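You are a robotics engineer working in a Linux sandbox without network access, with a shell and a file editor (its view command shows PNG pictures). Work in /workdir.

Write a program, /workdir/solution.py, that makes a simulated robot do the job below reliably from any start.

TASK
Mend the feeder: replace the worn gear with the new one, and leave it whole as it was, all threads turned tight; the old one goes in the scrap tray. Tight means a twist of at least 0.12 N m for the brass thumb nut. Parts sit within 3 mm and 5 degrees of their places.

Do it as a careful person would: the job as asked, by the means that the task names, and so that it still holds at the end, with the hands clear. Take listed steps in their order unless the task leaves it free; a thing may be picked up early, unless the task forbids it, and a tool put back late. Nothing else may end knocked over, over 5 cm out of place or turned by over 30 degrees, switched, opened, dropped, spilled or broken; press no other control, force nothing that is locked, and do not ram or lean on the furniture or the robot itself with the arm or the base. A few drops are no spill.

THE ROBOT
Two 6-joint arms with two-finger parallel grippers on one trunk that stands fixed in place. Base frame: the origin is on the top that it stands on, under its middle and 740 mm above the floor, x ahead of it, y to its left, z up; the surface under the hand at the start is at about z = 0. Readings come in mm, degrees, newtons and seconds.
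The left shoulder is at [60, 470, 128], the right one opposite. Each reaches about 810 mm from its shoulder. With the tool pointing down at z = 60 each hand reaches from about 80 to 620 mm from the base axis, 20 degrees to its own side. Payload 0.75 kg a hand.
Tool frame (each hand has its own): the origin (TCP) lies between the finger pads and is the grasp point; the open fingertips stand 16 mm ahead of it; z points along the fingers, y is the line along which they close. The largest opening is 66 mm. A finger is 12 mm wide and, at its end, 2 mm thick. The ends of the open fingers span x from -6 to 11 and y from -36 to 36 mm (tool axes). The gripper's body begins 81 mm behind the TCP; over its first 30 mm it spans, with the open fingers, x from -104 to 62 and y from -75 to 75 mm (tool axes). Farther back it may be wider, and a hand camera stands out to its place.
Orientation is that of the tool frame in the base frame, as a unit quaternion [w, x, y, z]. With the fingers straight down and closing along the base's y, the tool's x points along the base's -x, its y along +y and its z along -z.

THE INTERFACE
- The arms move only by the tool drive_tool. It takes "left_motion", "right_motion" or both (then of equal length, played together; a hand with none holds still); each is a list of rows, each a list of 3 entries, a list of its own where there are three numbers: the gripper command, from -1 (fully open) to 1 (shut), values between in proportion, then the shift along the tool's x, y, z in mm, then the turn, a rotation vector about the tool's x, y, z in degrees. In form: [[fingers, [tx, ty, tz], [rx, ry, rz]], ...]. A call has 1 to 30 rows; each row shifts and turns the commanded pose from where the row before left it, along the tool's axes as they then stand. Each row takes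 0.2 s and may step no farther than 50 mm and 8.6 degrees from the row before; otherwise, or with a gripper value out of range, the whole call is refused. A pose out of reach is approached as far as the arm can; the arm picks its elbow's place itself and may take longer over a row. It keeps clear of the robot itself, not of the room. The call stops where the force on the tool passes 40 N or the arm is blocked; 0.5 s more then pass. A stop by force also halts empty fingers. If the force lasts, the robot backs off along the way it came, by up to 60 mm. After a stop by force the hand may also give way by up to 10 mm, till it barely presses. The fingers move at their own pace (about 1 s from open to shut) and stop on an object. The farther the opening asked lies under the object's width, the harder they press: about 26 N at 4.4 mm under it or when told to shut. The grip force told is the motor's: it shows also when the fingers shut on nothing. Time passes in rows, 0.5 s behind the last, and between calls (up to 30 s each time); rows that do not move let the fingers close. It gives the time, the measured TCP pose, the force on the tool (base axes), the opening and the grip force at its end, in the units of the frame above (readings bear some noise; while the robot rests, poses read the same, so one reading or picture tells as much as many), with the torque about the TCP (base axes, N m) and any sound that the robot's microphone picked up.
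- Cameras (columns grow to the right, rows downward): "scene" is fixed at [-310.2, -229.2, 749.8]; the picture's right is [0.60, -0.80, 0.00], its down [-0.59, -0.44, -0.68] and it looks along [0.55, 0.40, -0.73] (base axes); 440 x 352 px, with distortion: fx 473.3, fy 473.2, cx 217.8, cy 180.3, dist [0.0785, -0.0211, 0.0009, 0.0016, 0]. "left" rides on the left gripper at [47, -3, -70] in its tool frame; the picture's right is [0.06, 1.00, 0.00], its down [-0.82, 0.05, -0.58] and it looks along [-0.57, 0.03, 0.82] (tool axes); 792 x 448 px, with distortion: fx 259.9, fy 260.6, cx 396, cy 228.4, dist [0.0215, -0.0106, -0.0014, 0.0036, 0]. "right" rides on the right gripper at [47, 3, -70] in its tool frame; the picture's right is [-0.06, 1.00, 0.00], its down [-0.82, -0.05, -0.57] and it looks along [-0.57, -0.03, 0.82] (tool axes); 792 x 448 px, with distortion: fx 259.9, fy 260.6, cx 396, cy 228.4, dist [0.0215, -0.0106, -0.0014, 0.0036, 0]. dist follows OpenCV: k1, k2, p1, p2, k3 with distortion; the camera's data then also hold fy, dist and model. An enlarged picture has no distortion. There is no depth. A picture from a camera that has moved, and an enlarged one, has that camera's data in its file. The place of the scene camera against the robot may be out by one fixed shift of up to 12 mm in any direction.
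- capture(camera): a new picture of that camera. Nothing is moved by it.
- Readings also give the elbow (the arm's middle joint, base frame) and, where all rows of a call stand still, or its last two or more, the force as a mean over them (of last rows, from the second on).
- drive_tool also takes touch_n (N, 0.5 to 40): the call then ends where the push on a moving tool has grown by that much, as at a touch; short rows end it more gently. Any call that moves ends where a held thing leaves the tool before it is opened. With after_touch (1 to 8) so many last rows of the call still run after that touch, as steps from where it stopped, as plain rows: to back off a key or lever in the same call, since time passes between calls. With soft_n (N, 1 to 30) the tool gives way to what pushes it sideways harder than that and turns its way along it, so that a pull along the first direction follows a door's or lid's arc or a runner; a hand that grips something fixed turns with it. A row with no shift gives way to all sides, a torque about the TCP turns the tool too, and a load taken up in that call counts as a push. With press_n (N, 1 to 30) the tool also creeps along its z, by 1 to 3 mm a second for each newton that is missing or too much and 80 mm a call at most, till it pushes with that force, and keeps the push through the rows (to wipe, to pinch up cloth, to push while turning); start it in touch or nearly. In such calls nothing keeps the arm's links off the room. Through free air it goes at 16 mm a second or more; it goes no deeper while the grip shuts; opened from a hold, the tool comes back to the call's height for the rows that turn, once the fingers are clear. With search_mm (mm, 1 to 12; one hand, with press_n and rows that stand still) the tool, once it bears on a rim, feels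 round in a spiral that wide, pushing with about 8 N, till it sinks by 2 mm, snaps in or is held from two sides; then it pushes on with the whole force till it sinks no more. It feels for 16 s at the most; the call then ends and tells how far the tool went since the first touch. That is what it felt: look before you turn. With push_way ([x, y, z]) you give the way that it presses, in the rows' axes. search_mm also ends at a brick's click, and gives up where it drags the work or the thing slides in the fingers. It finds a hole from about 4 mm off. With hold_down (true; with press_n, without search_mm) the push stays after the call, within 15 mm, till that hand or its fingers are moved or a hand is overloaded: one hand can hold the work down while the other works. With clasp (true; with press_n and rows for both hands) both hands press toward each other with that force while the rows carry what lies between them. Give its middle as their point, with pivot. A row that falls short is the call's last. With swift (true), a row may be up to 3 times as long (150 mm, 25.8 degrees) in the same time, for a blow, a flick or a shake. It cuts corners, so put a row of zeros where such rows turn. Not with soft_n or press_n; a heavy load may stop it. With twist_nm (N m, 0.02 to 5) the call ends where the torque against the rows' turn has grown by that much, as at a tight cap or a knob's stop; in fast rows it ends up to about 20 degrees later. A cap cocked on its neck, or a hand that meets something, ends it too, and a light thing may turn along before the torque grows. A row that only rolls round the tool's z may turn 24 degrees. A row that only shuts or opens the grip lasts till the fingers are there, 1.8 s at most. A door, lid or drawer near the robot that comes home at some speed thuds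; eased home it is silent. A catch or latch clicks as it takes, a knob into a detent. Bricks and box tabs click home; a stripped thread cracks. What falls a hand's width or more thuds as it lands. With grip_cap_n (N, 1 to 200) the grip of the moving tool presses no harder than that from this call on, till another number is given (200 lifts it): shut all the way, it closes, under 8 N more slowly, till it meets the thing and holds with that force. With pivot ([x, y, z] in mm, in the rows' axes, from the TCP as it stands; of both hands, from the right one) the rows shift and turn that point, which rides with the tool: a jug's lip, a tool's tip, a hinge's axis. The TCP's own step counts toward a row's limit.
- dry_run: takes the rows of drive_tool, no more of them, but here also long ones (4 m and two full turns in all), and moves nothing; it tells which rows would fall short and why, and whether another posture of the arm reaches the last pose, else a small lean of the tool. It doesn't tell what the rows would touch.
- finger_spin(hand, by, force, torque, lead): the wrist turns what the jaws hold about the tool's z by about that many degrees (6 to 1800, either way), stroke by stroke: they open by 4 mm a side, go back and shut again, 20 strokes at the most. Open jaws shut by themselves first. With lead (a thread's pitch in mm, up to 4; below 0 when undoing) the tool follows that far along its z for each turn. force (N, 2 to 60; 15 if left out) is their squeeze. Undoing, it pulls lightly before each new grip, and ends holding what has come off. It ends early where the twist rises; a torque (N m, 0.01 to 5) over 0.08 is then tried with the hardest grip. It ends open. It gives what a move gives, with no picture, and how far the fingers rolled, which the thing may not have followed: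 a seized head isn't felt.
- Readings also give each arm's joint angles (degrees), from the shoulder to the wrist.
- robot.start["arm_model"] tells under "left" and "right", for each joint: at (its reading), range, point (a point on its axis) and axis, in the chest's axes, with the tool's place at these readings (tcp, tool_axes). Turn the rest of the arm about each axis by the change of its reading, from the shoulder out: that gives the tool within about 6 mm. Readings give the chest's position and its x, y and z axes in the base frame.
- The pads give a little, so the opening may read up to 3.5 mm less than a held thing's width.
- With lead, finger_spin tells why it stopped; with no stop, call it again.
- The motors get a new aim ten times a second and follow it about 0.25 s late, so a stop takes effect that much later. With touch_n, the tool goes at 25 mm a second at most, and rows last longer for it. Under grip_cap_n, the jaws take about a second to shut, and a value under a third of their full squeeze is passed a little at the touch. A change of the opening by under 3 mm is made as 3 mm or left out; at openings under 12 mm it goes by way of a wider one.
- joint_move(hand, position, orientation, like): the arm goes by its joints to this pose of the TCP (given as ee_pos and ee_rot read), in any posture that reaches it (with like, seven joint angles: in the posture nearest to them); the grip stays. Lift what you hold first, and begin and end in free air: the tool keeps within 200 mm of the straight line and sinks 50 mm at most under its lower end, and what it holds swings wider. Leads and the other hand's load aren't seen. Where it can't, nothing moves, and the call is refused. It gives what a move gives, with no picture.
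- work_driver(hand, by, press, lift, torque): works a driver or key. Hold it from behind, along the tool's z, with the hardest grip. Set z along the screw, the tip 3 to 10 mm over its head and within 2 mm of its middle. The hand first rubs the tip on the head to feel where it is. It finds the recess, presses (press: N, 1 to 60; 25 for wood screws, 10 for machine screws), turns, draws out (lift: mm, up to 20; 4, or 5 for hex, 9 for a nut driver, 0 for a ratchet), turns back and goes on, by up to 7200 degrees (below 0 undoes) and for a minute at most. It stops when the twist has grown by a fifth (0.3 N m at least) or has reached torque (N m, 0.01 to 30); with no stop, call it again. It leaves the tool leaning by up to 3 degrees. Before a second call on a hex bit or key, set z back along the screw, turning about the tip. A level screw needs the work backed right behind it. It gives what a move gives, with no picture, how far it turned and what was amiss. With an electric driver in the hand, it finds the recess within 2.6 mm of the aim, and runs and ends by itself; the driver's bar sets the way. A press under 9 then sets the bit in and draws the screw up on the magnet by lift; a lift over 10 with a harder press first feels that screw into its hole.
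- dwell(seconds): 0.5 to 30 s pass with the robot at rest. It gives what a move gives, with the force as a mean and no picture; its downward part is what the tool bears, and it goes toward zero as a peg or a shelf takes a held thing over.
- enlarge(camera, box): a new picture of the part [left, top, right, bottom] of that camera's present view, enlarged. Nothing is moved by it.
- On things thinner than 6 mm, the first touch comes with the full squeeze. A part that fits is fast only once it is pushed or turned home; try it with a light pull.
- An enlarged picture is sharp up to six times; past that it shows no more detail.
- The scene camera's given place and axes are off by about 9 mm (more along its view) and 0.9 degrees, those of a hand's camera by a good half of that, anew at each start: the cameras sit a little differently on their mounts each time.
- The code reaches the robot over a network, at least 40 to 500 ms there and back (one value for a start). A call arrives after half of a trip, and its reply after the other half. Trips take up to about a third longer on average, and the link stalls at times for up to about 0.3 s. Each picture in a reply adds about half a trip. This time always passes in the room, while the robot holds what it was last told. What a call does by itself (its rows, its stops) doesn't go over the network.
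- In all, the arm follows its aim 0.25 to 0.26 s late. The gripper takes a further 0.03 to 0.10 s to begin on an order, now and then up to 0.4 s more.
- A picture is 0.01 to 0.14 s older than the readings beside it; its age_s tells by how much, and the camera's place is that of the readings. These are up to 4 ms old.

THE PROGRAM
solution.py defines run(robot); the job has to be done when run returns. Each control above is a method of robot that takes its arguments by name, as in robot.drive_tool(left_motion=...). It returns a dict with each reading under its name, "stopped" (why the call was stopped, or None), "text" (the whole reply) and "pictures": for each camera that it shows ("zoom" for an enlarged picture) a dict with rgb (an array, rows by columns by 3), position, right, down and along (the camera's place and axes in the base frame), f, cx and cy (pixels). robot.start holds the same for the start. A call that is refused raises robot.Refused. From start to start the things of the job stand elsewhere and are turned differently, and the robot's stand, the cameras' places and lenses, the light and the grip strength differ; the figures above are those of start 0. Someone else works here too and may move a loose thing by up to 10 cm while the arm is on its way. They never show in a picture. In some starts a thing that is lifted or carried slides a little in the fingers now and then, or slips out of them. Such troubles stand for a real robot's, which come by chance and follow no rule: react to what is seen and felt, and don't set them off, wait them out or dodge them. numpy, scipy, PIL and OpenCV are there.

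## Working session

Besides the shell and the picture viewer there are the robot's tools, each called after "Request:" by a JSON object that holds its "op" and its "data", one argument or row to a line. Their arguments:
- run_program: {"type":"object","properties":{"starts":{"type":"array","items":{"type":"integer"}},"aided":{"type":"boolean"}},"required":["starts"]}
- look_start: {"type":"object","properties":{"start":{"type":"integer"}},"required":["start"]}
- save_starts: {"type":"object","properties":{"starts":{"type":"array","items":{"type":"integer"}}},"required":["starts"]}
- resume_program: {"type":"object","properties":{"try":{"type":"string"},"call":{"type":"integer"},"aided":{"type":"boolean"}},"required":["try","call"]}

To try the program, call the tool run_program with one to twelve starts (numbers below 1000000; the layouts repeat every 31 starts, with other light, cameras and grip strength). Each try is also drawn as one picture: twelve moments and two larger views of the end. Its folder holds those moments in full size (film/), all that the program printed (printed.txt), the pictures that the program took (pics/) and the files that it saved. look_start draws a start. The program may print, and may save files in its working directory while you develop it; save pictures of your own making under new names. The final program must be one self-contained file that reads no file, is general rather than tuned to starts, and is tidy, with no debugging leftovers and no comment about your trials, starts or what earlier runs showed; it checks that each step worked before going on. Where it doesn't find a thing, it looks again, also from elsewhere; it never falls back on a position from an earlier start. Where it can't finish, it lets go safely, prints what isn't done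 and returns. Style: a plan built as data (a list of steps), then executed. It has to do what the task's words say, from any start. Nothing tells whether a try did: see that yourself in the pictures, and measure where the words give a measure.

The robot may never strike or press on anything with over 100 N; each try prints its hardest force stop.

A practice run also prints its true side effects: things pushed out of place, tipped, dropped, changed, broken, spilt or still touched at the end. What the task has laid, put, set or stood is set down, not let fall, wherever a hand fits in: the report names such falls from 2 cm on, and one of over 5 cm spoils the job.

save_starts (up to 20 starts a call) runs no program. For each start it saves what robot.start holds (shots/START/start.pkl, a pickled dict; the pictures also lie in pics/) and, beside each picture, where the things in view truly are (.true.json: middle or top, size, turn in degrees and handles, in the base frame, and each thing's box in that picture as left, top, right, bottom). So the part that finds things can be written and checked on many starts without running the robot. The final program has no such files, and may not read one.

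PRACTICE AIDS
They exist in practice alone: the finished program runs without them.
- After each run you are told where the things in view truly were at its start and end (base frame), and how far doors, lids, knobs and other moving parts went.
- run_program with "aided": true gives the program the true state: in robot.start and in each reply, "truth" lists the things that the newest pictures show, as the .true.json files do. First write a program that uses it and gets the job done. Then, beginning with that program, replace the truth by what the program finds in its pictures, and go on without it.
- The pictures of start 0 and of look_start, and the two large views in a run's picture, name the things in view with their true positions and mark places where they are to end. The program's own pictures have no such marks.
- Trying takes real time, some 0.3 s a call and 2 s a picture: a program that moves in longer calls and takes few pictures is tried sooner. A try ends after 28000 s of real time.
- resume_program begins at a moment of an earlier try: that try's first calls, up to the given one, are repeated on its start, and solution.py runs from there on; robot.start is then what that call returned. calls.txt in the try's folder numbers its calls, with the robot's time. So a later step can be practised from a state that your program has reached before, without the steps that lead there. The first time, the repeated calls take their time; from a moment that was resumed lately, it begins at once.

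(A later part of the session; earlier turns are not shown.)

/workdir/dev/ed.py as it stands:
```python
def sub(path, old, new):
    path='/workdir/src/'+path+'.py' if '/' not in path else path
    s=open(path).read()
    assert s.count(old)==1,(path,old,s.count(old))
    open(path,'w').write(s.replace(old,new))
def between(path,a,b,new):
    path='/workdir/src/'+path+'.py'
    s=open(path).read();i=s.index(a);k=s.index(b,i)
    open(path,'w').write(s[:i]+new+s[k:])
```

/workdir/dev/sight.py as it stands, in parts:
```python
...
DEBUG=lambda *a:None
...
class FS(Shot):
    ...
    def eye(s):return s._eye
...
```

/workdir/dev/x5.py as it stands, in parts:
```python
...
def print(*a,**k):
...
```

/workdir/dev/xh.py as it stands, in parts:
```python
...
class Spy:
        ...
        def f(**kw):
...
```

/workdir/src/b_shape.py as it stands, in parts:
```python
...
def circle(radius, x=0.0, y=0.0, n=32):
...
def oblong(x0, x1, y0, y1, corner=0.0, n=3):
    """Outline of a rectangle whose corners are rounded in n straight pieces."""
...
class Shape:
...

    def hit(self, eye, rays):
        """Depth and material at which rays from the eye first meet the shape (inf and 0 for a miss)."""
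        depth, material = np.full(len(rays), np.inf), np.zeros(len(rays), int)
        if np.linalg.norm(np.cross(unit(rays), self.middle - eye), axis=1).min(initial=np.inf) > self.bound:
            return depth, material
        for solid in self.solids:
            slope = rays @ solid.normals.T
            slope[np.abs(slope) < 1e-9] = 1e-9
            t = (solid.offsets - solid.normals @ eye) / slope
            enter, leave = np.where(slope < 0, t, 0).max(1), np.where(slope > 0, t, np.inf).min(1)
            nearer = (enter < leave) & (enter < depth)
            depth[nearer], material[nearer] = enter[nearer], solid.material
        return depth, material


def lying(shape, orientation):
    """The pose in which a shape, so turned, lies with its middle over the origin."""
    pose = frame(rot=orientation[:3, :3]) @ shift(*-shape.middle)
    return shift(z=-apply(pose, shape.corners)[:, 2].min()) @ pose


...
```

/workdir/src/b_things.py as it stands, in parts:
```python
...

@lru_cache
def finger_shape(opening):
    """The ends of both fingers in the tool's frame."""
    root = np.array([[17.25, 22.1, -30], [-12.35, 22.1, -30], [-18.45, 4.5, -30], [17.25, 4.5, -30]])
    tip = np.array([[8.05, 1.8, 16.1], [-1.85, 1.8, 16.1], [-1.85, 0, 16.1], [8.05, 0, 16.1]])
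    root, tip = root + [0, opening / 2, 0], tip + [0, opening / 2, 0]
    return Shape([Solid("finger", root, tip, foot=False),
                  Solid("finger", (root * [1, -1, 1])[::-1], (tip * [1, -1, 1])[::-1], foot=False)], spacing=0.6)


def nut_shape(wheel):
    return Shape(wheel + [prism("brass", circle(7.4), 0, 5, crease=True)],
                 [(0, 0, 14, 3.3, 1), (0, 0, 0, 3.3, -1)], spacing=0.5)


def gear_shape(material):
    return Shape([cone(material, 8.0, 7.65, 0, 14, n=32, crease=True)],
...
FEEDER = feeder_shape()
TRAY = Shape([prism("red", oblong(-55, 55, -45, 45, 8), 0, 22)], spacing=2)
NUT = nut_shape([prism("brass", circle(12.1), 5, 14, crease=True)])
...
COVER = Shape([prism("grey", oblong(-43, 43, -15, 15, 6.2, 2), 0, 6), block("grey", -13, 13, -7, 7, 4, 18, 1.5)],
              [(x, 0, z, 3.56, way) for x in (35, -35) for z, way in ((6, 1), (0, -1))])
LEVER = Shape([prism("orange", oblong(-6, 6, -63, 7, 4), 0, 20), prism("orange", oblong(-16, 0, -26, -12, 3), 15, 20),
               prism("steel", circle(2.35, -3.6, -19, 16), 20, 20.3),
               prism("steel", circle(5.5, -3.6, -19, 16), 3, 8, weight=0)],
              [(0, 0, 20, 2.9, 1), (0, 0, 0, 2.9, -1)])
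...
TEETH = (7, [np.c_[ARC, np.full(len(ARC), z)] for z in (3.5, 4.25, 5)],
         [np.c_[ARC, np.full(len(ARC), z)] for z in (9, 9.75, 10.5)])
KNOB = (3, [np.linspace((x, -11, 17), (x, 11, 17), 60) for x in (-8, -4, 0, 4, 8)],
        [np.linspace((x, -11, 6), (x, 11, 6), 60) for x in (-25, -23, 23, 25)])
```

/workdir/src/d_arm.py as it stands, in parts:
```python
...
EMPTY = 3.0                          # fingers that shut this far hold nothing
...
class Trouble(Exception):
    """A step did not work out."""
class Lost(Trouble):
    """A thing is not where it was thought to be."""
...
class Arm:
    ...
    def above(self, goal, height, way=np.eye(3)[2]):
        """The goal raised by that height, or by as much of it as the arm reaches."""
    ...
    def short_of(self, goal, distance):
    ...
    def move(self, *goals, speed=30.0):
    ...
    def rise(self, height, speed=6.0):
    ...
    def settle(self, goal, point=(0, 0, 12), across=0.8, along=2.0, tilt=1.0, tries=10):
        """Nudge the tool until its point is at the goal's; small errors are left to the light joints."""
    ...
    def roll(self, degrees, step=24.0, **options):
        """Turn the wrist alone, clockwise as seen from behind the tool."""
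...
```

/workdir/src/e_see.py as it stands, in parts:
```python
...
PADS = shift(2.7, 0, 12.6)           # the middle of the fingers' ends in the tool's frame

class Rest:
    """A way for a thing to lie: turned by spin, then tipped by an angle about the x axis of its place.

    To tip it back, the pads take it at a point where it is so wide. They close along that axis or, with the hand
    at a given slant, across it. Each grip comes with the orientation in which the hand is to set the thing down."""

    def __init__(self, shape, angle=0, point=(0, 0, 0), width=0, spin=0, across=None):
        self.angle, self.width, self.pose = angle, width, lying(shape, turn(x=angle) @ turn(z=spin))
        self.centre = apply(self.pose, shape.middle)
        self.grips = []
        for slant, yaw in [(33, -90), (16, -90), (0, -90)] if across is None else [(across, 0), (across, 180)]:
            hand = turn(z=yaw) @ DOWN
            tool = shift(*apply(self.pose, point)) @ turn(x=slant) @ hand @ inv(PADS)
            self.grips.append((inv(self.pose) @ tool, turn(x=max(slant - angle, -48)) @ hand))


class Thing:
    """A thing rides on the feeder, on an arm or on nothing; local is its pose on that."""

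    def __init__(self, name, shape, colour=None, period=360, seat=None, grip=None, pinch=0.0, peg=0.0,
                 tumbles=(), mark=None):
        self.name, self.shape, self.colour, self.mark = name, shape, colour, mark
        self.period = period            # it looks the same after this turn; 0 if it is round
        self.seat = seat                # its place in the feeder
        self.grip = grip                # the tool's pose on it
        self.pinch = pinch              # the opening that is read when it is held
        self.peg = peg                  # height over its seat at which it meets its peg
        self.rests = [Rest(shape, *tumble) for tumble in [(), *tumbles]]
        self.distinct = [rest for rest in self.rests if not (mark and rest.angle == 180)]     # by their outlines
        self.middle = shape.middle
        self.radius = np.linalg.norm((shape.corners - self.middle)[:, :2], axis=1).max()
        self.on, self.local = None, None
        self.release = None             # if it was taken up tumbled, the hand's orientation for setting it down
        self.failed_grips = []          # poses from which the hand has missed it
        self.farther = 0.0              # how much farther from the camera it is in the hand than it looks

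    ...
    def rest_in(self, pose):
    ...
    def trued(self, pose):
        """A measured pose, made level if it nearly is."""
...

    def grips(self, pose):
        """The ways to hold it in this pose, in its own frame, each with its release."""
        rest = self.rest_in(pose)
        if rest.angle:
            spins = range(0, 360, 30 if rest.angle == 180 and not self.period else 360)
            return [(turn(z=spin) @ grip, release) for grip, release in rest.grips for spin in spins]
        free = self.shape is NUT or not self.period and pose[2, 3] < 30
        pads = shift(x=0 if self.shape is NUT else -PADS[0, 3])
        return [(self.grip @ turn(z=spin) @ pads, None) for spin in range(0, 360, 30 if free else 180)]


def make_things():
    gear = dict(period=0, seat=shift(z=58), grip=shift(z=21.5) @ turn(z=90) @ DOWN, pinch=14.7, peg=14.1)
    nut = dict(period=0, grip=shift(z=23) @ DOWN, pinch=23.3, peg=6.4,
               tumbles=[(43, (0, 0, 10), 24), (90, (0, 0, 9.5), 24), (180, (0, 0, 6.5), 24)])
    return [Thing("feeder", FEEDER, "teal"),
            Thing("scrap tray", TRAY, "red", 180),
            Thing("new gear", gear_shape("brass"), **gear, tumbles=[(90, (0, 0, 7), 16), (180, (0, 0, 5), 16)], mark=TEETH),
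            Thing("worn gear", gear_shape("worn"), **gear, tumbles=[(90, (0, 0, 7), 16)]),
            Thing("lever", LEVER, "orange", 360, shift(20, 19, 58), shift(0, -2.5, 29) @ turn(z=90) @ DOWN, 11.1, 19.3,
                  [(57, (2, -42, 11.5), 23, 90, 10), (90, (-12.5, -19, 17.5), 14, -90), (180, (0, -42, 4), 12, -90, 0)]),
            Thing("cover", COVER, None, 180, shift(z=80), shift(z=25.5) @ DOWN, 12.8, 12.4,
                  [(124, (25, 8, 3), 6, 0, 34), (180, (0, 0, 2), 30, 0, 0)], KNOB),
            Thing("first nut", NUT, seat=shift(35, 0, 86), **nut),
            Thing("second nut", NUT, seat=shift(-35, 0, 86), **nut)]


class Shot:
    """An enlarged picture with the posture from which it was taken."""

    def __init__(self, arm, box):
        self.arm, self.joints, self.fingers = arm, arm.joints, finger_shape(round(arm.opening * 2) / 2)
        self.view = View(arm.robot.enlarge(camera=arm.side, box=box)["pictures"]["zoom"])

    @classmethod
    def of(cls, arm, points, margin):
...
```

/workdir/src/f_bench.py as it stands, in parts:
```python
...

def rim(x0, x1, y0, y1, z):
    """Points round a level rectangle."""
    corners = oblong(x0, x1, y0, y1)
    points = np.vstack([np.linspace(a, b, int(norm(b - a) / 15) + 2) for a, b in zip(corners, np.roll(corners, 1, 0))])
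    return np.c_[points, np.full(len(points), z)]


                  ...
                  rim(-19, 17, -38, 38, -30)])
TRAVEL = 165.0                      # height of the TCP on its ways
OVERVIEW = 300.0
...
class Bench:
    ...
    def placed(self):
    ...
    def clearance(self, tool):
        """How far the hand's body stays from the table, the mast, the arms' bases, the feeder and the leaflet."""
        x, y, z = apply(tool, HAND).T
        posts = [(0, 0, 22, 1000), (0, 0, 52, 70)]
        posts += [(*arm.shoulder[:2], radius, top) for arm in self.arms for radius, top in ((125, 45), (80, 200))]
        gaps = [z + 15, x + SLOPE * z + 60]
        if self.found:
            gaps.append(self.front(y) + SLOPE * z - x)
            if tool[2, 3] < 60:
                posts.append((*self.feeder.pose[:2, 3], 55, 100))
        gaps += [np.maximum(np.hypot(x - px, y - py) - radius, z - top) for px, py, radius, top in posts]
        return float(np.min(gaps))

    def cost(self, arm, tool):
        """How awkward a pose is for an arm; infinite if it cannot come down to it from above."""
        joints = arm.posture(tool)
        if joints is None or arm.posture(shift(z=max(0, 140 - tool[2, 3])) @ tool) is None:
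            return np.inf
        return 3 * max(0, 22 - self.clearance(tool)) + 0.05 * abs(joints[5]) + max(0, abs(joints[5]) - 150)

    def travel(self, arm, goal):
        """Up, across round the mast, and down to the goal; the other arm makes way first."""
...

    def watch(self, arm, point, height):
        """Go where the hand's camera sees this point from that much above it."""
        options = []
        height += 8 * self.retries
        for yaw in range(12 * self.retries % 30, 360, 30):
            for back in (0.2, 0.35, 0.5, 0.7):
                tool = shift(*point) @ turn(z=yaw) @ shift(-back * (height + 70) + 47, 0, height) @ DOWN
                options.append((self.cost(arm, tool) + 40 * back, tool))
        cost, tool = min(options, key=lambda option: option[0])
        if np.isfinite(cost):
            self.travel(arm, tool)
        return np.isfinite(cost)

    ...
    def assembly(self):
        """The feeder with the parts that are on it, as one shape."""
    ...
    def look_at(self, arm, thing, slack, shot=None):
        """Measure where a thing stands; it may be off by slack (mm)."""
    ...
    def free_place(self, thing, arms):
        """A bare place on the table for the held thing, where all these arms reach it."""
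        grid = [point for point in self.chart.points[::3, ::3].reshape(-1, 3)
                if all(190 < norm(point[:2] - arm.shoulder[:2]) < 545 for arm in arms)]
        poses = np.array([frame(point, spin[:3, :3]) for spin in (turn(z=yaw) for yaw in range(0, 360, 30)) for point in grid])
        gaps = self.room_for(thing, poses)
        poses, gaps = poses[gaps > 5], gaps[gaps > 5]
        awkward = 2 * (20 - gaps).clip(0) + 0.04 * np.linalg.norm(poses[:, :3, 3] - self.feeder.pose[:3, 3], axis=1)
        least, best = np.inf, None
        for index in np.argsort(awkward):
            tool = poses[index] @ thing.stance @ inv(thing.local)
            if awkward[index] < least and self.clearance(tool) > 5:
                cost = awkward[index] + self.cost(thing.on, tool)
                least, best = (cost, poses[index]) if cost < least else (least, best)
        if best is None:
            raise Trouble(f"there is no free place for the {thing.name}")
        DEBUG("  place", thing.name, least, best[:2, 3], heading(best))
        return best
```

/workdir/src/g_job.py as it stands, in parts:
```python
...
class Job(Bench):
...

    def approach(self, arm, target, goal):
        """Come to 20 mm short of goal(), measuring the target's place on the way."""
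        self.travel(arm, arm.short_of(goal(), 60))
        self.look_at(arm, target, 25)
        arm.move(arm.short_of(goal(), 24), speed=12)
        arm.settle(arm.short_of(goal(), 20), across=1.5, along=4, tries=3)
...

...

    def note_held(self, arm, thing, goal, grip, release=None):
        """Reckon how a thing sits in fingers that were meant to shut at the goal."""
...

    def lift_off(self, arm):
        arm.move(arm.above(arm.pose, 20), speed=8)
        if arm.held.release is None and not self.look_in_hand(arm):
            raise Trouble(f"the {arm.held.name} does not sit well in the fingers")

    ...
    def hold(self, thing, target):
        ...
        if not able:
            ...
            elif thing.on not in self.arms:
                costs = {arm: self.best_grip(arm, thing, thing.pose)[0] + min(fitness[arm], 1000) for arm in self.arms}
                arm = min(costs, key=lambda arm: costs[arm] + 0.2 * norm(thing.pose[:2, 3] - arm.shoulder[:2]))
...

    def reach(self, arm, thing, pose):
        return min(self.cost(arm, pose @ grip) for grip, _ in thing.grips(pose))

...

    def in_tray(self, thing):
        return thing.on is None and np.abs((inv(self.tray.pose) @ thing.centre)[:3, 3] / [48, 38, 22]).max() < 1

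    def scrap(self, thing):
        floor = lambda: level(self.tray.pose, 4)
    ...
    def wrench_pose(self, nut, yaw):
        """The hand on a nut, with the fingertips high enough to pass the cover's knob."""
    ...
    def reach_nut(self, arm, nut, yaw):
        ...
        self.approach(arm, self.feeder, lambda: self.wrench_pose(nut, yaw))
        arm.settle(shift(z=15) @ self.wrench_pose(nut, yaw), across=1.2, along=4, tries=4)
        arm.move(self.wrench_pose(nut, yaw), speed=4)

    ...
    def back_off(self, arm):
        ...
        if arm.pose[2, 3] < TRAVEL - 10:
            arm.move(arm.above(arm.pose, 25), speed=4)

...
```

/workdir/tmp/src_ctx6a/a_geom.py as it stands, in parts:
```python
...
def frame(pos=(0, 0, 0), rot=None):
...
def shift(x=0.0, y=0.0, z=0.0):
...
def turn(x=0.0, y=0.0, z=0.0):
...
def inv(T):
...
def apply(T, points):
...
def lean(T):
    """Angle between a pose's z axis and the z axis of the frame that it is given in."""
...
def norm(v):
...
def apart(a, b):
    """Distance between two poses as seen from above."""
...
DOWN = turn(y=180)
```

View /workdir/tmp/m.png

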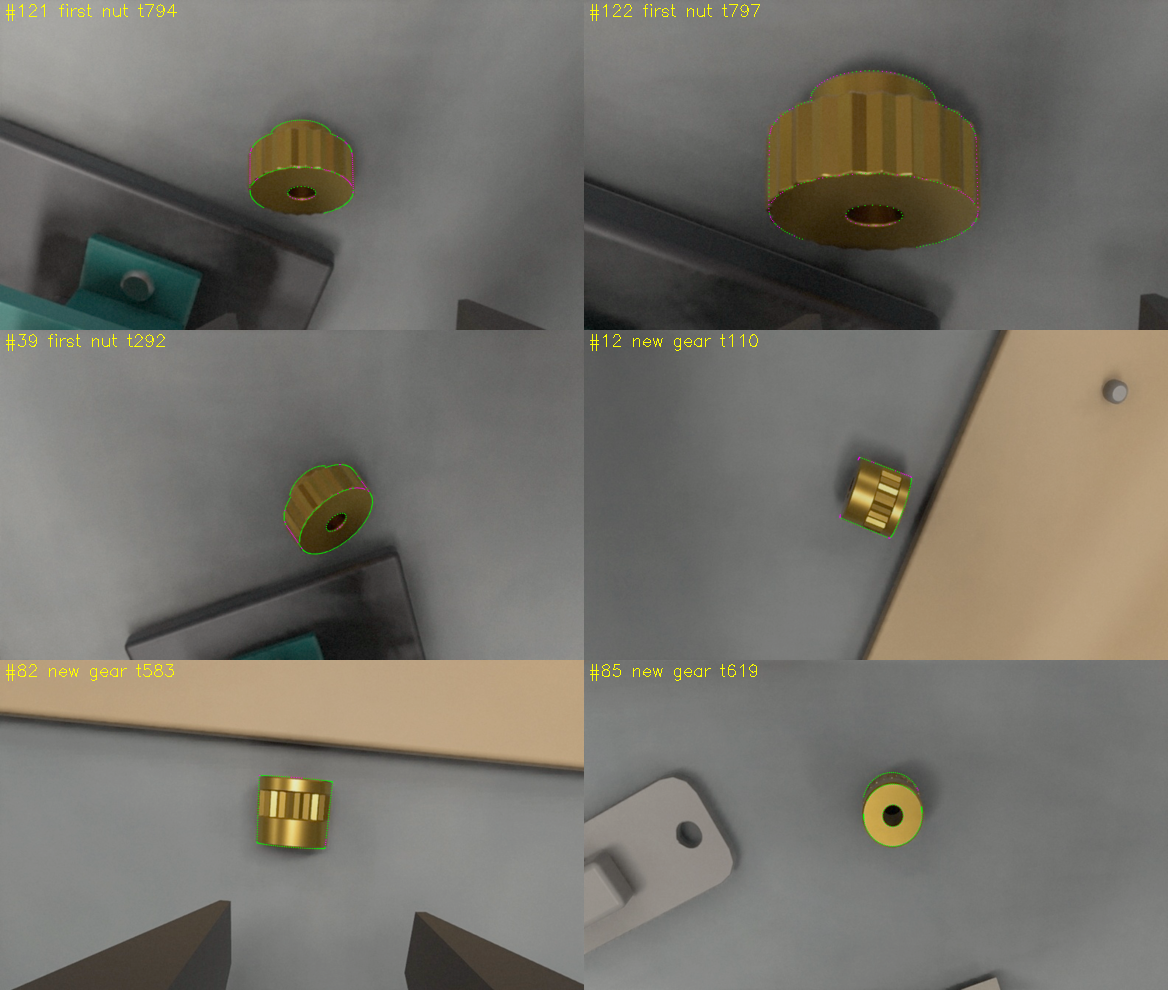

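```bash
cd /workdir; PYTHONPATH=dev python3 - <<'E'
from ed import *
sub('b_shape','''    def hit(self, eye, rays):''','''    def distance(self, points):
        """How far at least all the points stay outside the shape."""
        return min((points @ solid.normals.T - solid.offsets).max(1).min() for solid in self.solids)

    def hit(self, eye, rays):''')
sub('b_shape','''def lying(shape''','''def rim(x0, x1, y0, y1, z, spacing=15):
    """Points round a level rectangle."""
    corners = oblong(x0, x1, y0, y1)
    points = np.vstack([np.linspace(a, b, int(norm(b - a) / spacing) + 2) for a, b in zip(corners, np.roll(corners, 1, 0))])
    return np.c_[points, np.full(len(points), z)]


def lying(shape''')
between('f_bench','def rim(','TRAVEL =','')
sub('b_things','''def nut_shape(wheel):''','''@lru_cache
def finger_points(opening):
    """Points all over both fingers in the tool's frame."""
    heights = [-81, -30, 16.1]
    bounds = [[-25, -18.5, -1.9], [25, 17.3, 8.1], [4.5, 4.5, 0], [42, 22.1, 1.8]]
    points = np.vstack([rim(*(np.interp(z, heights, bound) for bound in bounds), z, 6) for z in np.arange(16.1, -81, -5)])
    points = points + [0, opening / 2, 0]
    return np.vstack([points, points * [1, -1, 1]])


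BODY = np.vstack([rim(-35, 35, -75, 75, -81), rim(-104, 62, -25, 25, -81), rim(35, 62, -21, 21, -60),
                  rim(-35, 35, -35, 35, -200)])
HAND = np.vstack([BODY, rim(-19, 17, -38, 38, -30)])


def nut_shape(wheel):''')
between('e_see','class Rest:','class Thing:','''class Rest:
    """A way for a thing to lie: turned by spin, then tipped by an angle about the x axis of its place.

    To shift it or to tip it back, the pads take it at a point where it is so wide. They close along that axis or,
    with the hand at a given slant, across it. Each grip comes with the hand's orientation for setting it down."""

    def __init__(self, shape, angle, point=None, width=0, spin=0, across=None):
        self.angle, self.width, self.pose = angle, width, lying(shape, turn(x=angle) @ turn(z=spin))
        self.centre = apply(self.pose, shape.middle)
        self.grips = []
        for yaw in () if point is None else (90, -90) if across is None else (0, 180):
            for pitch in (-33, -16, 0, 16, 32, 44):
                hand = turn(x=across or 0) @ turn(z=yaw) @ DOWN @ turn(y=pitch)
                grip = inv(self.pose) @ shift(*apply(self.pose, point)) @ hand @ inv(PADS)
                releases = [turn(x=-back) @ hand for back in np.linspace(angle, 0, angle // 2 + 1)]
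                clear = [release for release in releases
                         if apply(lying(shape, release @ inv(grip)) @ grip, BODY)[:, 2].min() > 12]
                if releases[-1] is clear[-1] if clear else False:
                    self.grips.append((grip, clear[0]))


''')
sub('e_see','''                if releases[-1] is clear[-1] if clear else False:
''','''                if clear and apply(self.pose @ grip, BODY)[:, 2].min() > 18:
''')
sub('e_see','tumbles=(), mark=None','rests=((0,),), mark=None')
sub('e_see','[Rest(shape, *tumble) for tumble in [(), *tumbles]]','[Rest(shape, *rest) for rest in rests]')
between('e_see','    def grips(self, pose):','class Shot:','''    def grips(self, pose):
        """The proper ways to hold it where it stands, in its own frame."""
        free = self.shape is NUT or not self.period and pose[2, 3] < 30
        pads = shift(x=0 if self.shape is NUT else -PADS[0, 3])
        return [self.grip @ turn(z=spin) @ pads for spin in range(0, 360, 30 if free else 180)]

    def makeshifts(self, rest):
        """Other ways to take it up, each with the hand's orientation for setting it down again."""
        spins = range(0, 180, 180 if self.period or rest.angle % 180 else 30)
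        return [(turn(z=spin) @ grip, release) for grip, release in rest.grips for spin in spins]


def make_things():
    gear = dict(period=0, seat=shift(z=58), grip=shift(z=21.5) @ turn(z=90) @ DOWN, pinch=14.7, peg=14.1)
    gear_rests = [(0, (0, 0, 9), 16), (90, (0, 0, 7), 16), (180, (0, 0, 5), 16)]
    nut = dict(period=0, grip=shift(z=23) @ DOWN, pinch=23.3, peg=6.4,
               rests=[(0, (0, 0, 11), 24), (43, (0, 0, 10), 24), (90, (0, 0, 9.5), 24), (180, (0, 0, 6.5), 24)])
    lever = dict(seat=shift(20, 19, 58), grip=shift(0, -2.5, 29) @ turn(z=90) @ DOWN, pinch=11.1, peg=19.3,
                 rests=[(0, (0, -42, 15), 12), (57, (2, -42, 11.5), 23, 90, 10), (90, (-12.5, -19, 17.5), 14, -90),
                        (180, (0, -42, 4), 12, -90, 0)])
    cover = dict(period=180, seat=shift(z=80), grip=shift(z=25.5) @ DOWN, pinch=12.8, peg=12.4,
                 rests=[(0, (0, 0, 14), 14, 90), (124, (25, 8, 3), 6, 0, 34), (180, (0, 0, 2), 30, 0, 0)])
    return [Thing("feeder", FEEDER, "teal"),
            Thing("scrap tray", TRAY, "red", 180),
            Thing("new gear", gear_shape("brass"), **gear, rests=gear_rests, mark=TEETH),
            Thing("worn gear", gear_shape("worn"), **gear, rests=gear_rests[:2]),
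            Thing("lever", LEVER, "orange", **lever),
            Thing("cover", COVER, **cover, mark=KNOB),
            Thing("first nut", NUT, seat=shift(35, 0, 86), **nut),
            Thing("second nut", NUT, seat=shift(-35, 0, 86), **nut)]


''')
sub('f_bench','''            if tool[2, 3] < 60:
                posts.append((*self.feeder.pose[:2, 3], 55, 100))
''','''            if tool[2, 3] < 60:
                gaps.append(np.full(len(x), self.assembly().distance(apply(inv(self.feeder.pose) @ tool, HAND))))
''')
sub('f_bench','''    def cost(self, arm, tool):''','''    def finger_room(self, thing, tool, opening):
        """How far the open fingers stay from all else on their last way to a loose thing."""
        points = np.vstack([apply(tool @ shift(z=-back), finger_points(opening)) for back in (0, 25, 50)])
        others = [(self.assembly() if other is self.feeder else other.shape, other.pose) for other in self.placed()
                  if other.on is None and other is not thing and not (other is self.tray and self.in_tray(thing))]
        return min(shape.distance(apply(inv(pose), points)) for shape, pose in others)

    def in_tray(self, thing):
        return thing.on is None and np.abs((inv(self.tray.pose) @ thing.centre)[:3, 3] / [48, 38, 22]).max() < 1

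    def cost(self, arm, tool):''')
sub('g_job','''    def in_tray(self, thing):
        return thing.on is None and np.abs((inv(self.tray.pose) @ thing.centre)[:3, 3] / [48, 38, 22]).max() < 1

''','')
sub('f_bench','''                options.append((self.cost(arm, tool) + 40 * back, tool))
''','''                options.append((self.cost(arm, tool) + 40 * back + 10 * self.hidden(tool @ arm.camera, point), tool))
''')
sub('f_bench','''    def watch(self, arm, point, height):''','''    def hidden(self, eye, point):
        """How many of eight points round a point beside the feeder are hidden by it."""
        if not self.found or point[2] > 30:
            return 0
        eye, *points = apply(inv(self.feeder.pose), [eye[:3, 3], *(point + np.c_[circle(12, n=8), np.full(8, 8)])])
        return (self.assembly().hit(eye, points - eye)[0] < 1).sum()

    def watch(self, arm, point, height):''')
sub('f_bench','''        awkward = 2 * (20 - gaps).clip(0) + 0.04 * np.linalg.norm(poses[:, :3, 3] - self.feeder.pose[:3, 3], axis=1)
''','''        distances = np.linalg.norm(poses[:, :3, 3] - self.feeder.pose[:3, 3], axis=1)
        awkward = 2 * (20 - gaps).clip(0) + (115 - distances).clip(0) + 0.04 * distances
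''')
between('g_job','    def approach(self','    def note_held','''    def close_in(self, arm, goal, **tolerances):
        if norm(arm.settle(goal, **tolerances)[:3]) > 8:
            raise Trouble(f"something is in the {arm.side} hand's way")

    def approach(self, arm, target, goal):
        """Come to 20 mm short of goal(), measuring the target's place on the way."""
        self.travel(arm, arm.short_of(goal(), 60))
        self.look_at(arm, target, 25)
        arm.move(arm.short_of(goal(), 24), speed=8)
        self.close_in(arm, arm.short_of(goal(), 20), across=1.5, along=4, tries=3)
        self.look_at(arm, target, 0 if target is self.feeder else 6)

    def best_grip(self, arm, thing):
        """The least awkward way for an arm to take a thing, as (cost, grip, opening, release)."""
        pose, seated = thing.pose, thing.on is self.feeder
        rest, options = thing.rest_in(pose), []
        for grip in thing.grips(pose) if rest.angle == 0 else ():
            later = self.cost(arm, self.feeder.pose @ thing.seat @ grip) if thing.period == 360 else 0
            options.append((min(later, 300), grip, thing.pinch + (12 if seated else 16), None))
        for grip, release in () if seated else thing.makeshifts(rest):
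            options.append((100 + min(lean(release @ inv(grip)), 150) + 0.3 * lean(pose @ grip @ DOWN), grip, rest.width + 11, release))
        best = np.inf, None, None, None
        for cost, grip, opening, release in sorted(options, key=lambda option: option[0]):
            tool = pose @ grip
            if cost < best[0]:
                cost += self.cost(arm, tool) + 50 * sum(
                    abs(tool[:3, 1] @ failed[:3, 1]) > 0.77 and lean(inv(tool) @ failed) < 10
                    for failed in thing.failed_grips if apart(tool, failed) < 20)
            if cost < best[0] and not seated:
                cost += 25 * max(0, 7 - self.finger_room(thing, tool, opening))
            if cost < best[0]:
                best = cost, grip, opening, release
        return best

    def take(self, arm, thing):
        """Grip a thing where it is and lift it clear."""
        seated = thing.on is self.feeder
        cost, grip, opening, release = self.best_grip(arm, thing)
        goal = lambda: (thing.pose if seated else thing.trued(thing.pose)) @ grip
        DEBUG("  grip cost", cost, "slant", lean(goal() @ DOWN), "rest", thing.rest_in(thing.pose).angle, "to", release is not None and lean(release @ inv(grip)), "room", self.finger_room(thing, goal(), opening))
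        thing.failed_grips.append(goal())
        arm.grip(opening)
        self.approach(arm, thing.on or thing, goal)
        self.close_in(arm, goal() @ shift(z=-17), across=1.2, along=4, tries=4)
        arm.move(goal(), speed=4)
        miss = arm.settle(goal(), across=1.0, along=1.5)
        DEBUG("  take", thing.name, miss, arm.push)
        if norm(miss[:2]) > (2.5 if release is None else 4.5) or abs(miss[2]) > 4:
            raise Trouble(f"the fingers do not get round the {thing.name}")
        arm.grip(0)
        DEBUG("  opening", arm.opening)
        if arm.opening < EMPTY or release is None and abs(arm.opening - thing.pinch) > 2.5:
            raise Lost(thing, "is not between the fingers")
        self.note_held(arm, thing, goal(), grip, release)
        arm.rise(thing.peg + 8 if seated else 6, speed=3)
        self.lift_off(arm)

''')
sub('g_job','''        arm.move(arm.above(arm.pose, 20), speed=8)
''','''        arm.move(arm.short_of(arm.pose, 20 if arm.held.release is None else 50), speed=8)
''')
sub('g_job','self.best_grip(arm, thing, thing.pose)[0]','self.best_grip(arm, thing)[0]')
sub('g_job','for grip, _ in thing.grips(pose))','for grip in thing.grips(pose))')
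sub('g_job','''            arm.move(arm.above(arm.pose, 25), speed=4)''','''            arm.move(arm.short_of(arm.pose, 35), speed=4)''')
sub('g_job','''        arm.settle(shift(z=15) @ self.wrench_pose(nut, yaw), across''','''        self.close_in(arm, shift(z=15) @ self.wrench_pose(nut, yaw), across''')
E
cat > dev/t3.py <<'E'
from sight import *
t=time.time();T=make_things();print(time.time()-t)
for t in T[:7]:
    for r in t.rests:
        print(t.name,r.angle,' '.join('%.0f>%.0f(%.0f,%.0f)'%(lean(r.pose@g@DOWN),lean(rel@inv(g)),apply(r.pose@g,finger_shape(r.width+11).corners)[:,2].min(),
           apply(lying(t.shape,rel@inv(g))@g,finger_shape(r.width).corners)[:,2].min()) for g,rel in r.grips))
E
cd dev; python3 t3.py; grep -n "== step" ../runs/033_start23/debug.txt | tail -3
```

```text
0.6381194591522217
feeder 0 
scrap tray 0 
new gear 0 33>0(3,3) 16>0(4,4) 0>0(6,6) 16>0(4,4) 32>0(4,4) 33>0(3,3) 16>0(4,4) 0>0(6,6) 16>0(4,4) 32>0(4,4)
new gear 90 33>18(2,4) 16>34(3,5) 0>50(4,5) 16>66(3,5) 32>84(3,3) 33>74(2,3) 16>58(3,4) 0>42(4,4) 16>26(3,3) 32>10(3,2)
new gear 180 33>108(3,4) 16>124(4,6) 0>140(6,6) 16>156(4,6) 32>172(4,4) 33>164(3,4) 16>146(4,5) 0>130(6,5) 16>116(4,4) 32>100(4,3)
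worn gear 0 33>0(3,3) 16>0(4,4) 0>0(6,6) 16>0(4,4) 32>0(4,4) 33>0(3,3) 16>0(4,4) 0>0(6,6) 16>0(4,4) 32>0(4,4)
worn gear 90 33>18(2,4) 16>34(3,5) 0>50(4,5) 16>66(3,5) 32>84(3,3) 33>74(2,3) 16>58(3,4) 0>42(4,4) 16>26(3,3) 32>10(3,2)
lever 0 33>0(9,9) 16>0(10,10) 0>0(12,12) 16>0(10,10) 32>0(10,10) 33>0(9,9) 16>0(10,10) 0>0(12,12) 16>0(10,10) 32>0(10,10)
lever 57 34>8(5,-0) 19>2(6,-1) 10>0(7,-1) 19>2(6,-1) 33>10(5,0) 34>8(5,-0) 19>2(6,-1) 10>0(7,-1) 19>2(6,-1) 33>10(5,0)
lever 90 33>14(13,16) 16>28(14,18) 0>44(15,20) 16>60(14,19) 32>78(13,16) 33>66(13,18) 16>48(14,19) 0>32(15,18) 16>18(14,16) 32>4(13,12)
lever 180 33>140(10,7) 16>132(11,6) 0>128(13,6) 16>132(12,6) 32>140(11,7) 33>140(10,7) 16>132(11,6) 0>128(13,6) 16>132(12,6) 32>140(11,7)
cover 0 33>0(8,8) 16>0(9,9) 0>0(10,10) 16>0(9,9) 32>0(9,9) 33>0(8,8) 16>0(9,9) 0>0(10,10) 16>0(9,9) 32>0(9,9)
cover 124 46>48(10,12) 37>42(11,11) 34>38(12,11) 37>42(11,11) 45>48(11,12) 46>48(10,12) 37>42(11,11) 34>38(12,11) 37>42(11,11) 45>48(11,12)
cover 180 33>140(9,-1) 16>132(10,-2) 0>128(11,-1) 16>134(10,-1) 32>142(9,0) 33>140(9,-1) 16>132(10,-2) 0>128(11,-1) 16>134(10,-1) 32>142(9,0)
first nut 0 33>0(5,5) 16>0(6,6) 0>0(8,8) 16>0(6,6) 32>0(6,6) 33>0(5,5) 16>0(6,6) 0>0(8,8) 16>0(6,6) 32>0(6,6)
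first nut 43 33>0(6,6) 16>0(7,5) 0>4(9,5) 16>18(8,6) 32>35(7,7) 33>27(6,6) 16>10(7,5) 0>0(9,4) 16>0(8,4) 32>0(7,6)
first nut 90 33>18(6,6) 16>34(7,6) 0>50(9,7) 16>66(7,7) 32>82(7,7) 33>72(6,6) 16>56(7,6) 0>40(9,6) 16>24(7,5) 32>10(7,4)
first nut 180 33>106(2,8) 16>122(3,9) 0>140(4,8) 16>156(3,6) 32>172(2,3) 33>164(2,4) 16>146(3,7) 0>128(4,8) 16>114(3,8) 32>98(2,7)
214:677 == step 10 fit ('lever',) call 396
240:730 == step 11 fit ('cover',) call 437
266:783 == step 12 start_nut ('first nut',) call 474
```

```bash
cd /workdir; ls; ls src dev; wc -l src/*.py; cat dev/build.py
```

```text
dev
pics
runs
shots
solution.py
src
start0
tmp
dev:
__pycache__
an1.py
an10.py
an11.py
an12.py
an13.py
an14.py
an15.py
an16.py
an17.py
an18.py
an19.py
an2.py
an20.py
an21.py
an22.py
an23.py
an24.py
an3.py
an4.py
an5.py
an6.py
an7.py
an8.py
an9.py
ba.py
build.py
drift.py
ed.py
lib.py
mont.py
room.py
sheet.py
show.py
sight.py
sight2.py
summ.py
t1.py
t2.py
t3.py
teeth.py
x1.py
x2.py
x3.py
x4.py
x5.py
x6.py
x7.py
x8.py
x9.py
xh.py
xl.py

src:
a_geom.py
b_shape.py
b_things.py
c_view.py
d_arm.py
e_see.py
f_bench.py
g_job.py
   78 src/a_geom.py
  137 src/b_shape.py
   78 src/b_things.py
  191 src/c_view.py
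  271 src/d_arm.py
  251 src/e_see.py
  381 src/f_bench.py
  490 src/g_job.py
 1877 total
import glob,sys
parts=sorted(glob.glob('/workdir/src/*.py'))
s=''.join(open(f).read() for f in parts)
for extra in sys.argv[1:]:s+='\n\n'+open(extra).read()
open('/workdir/solution.py','w').write(s)
```

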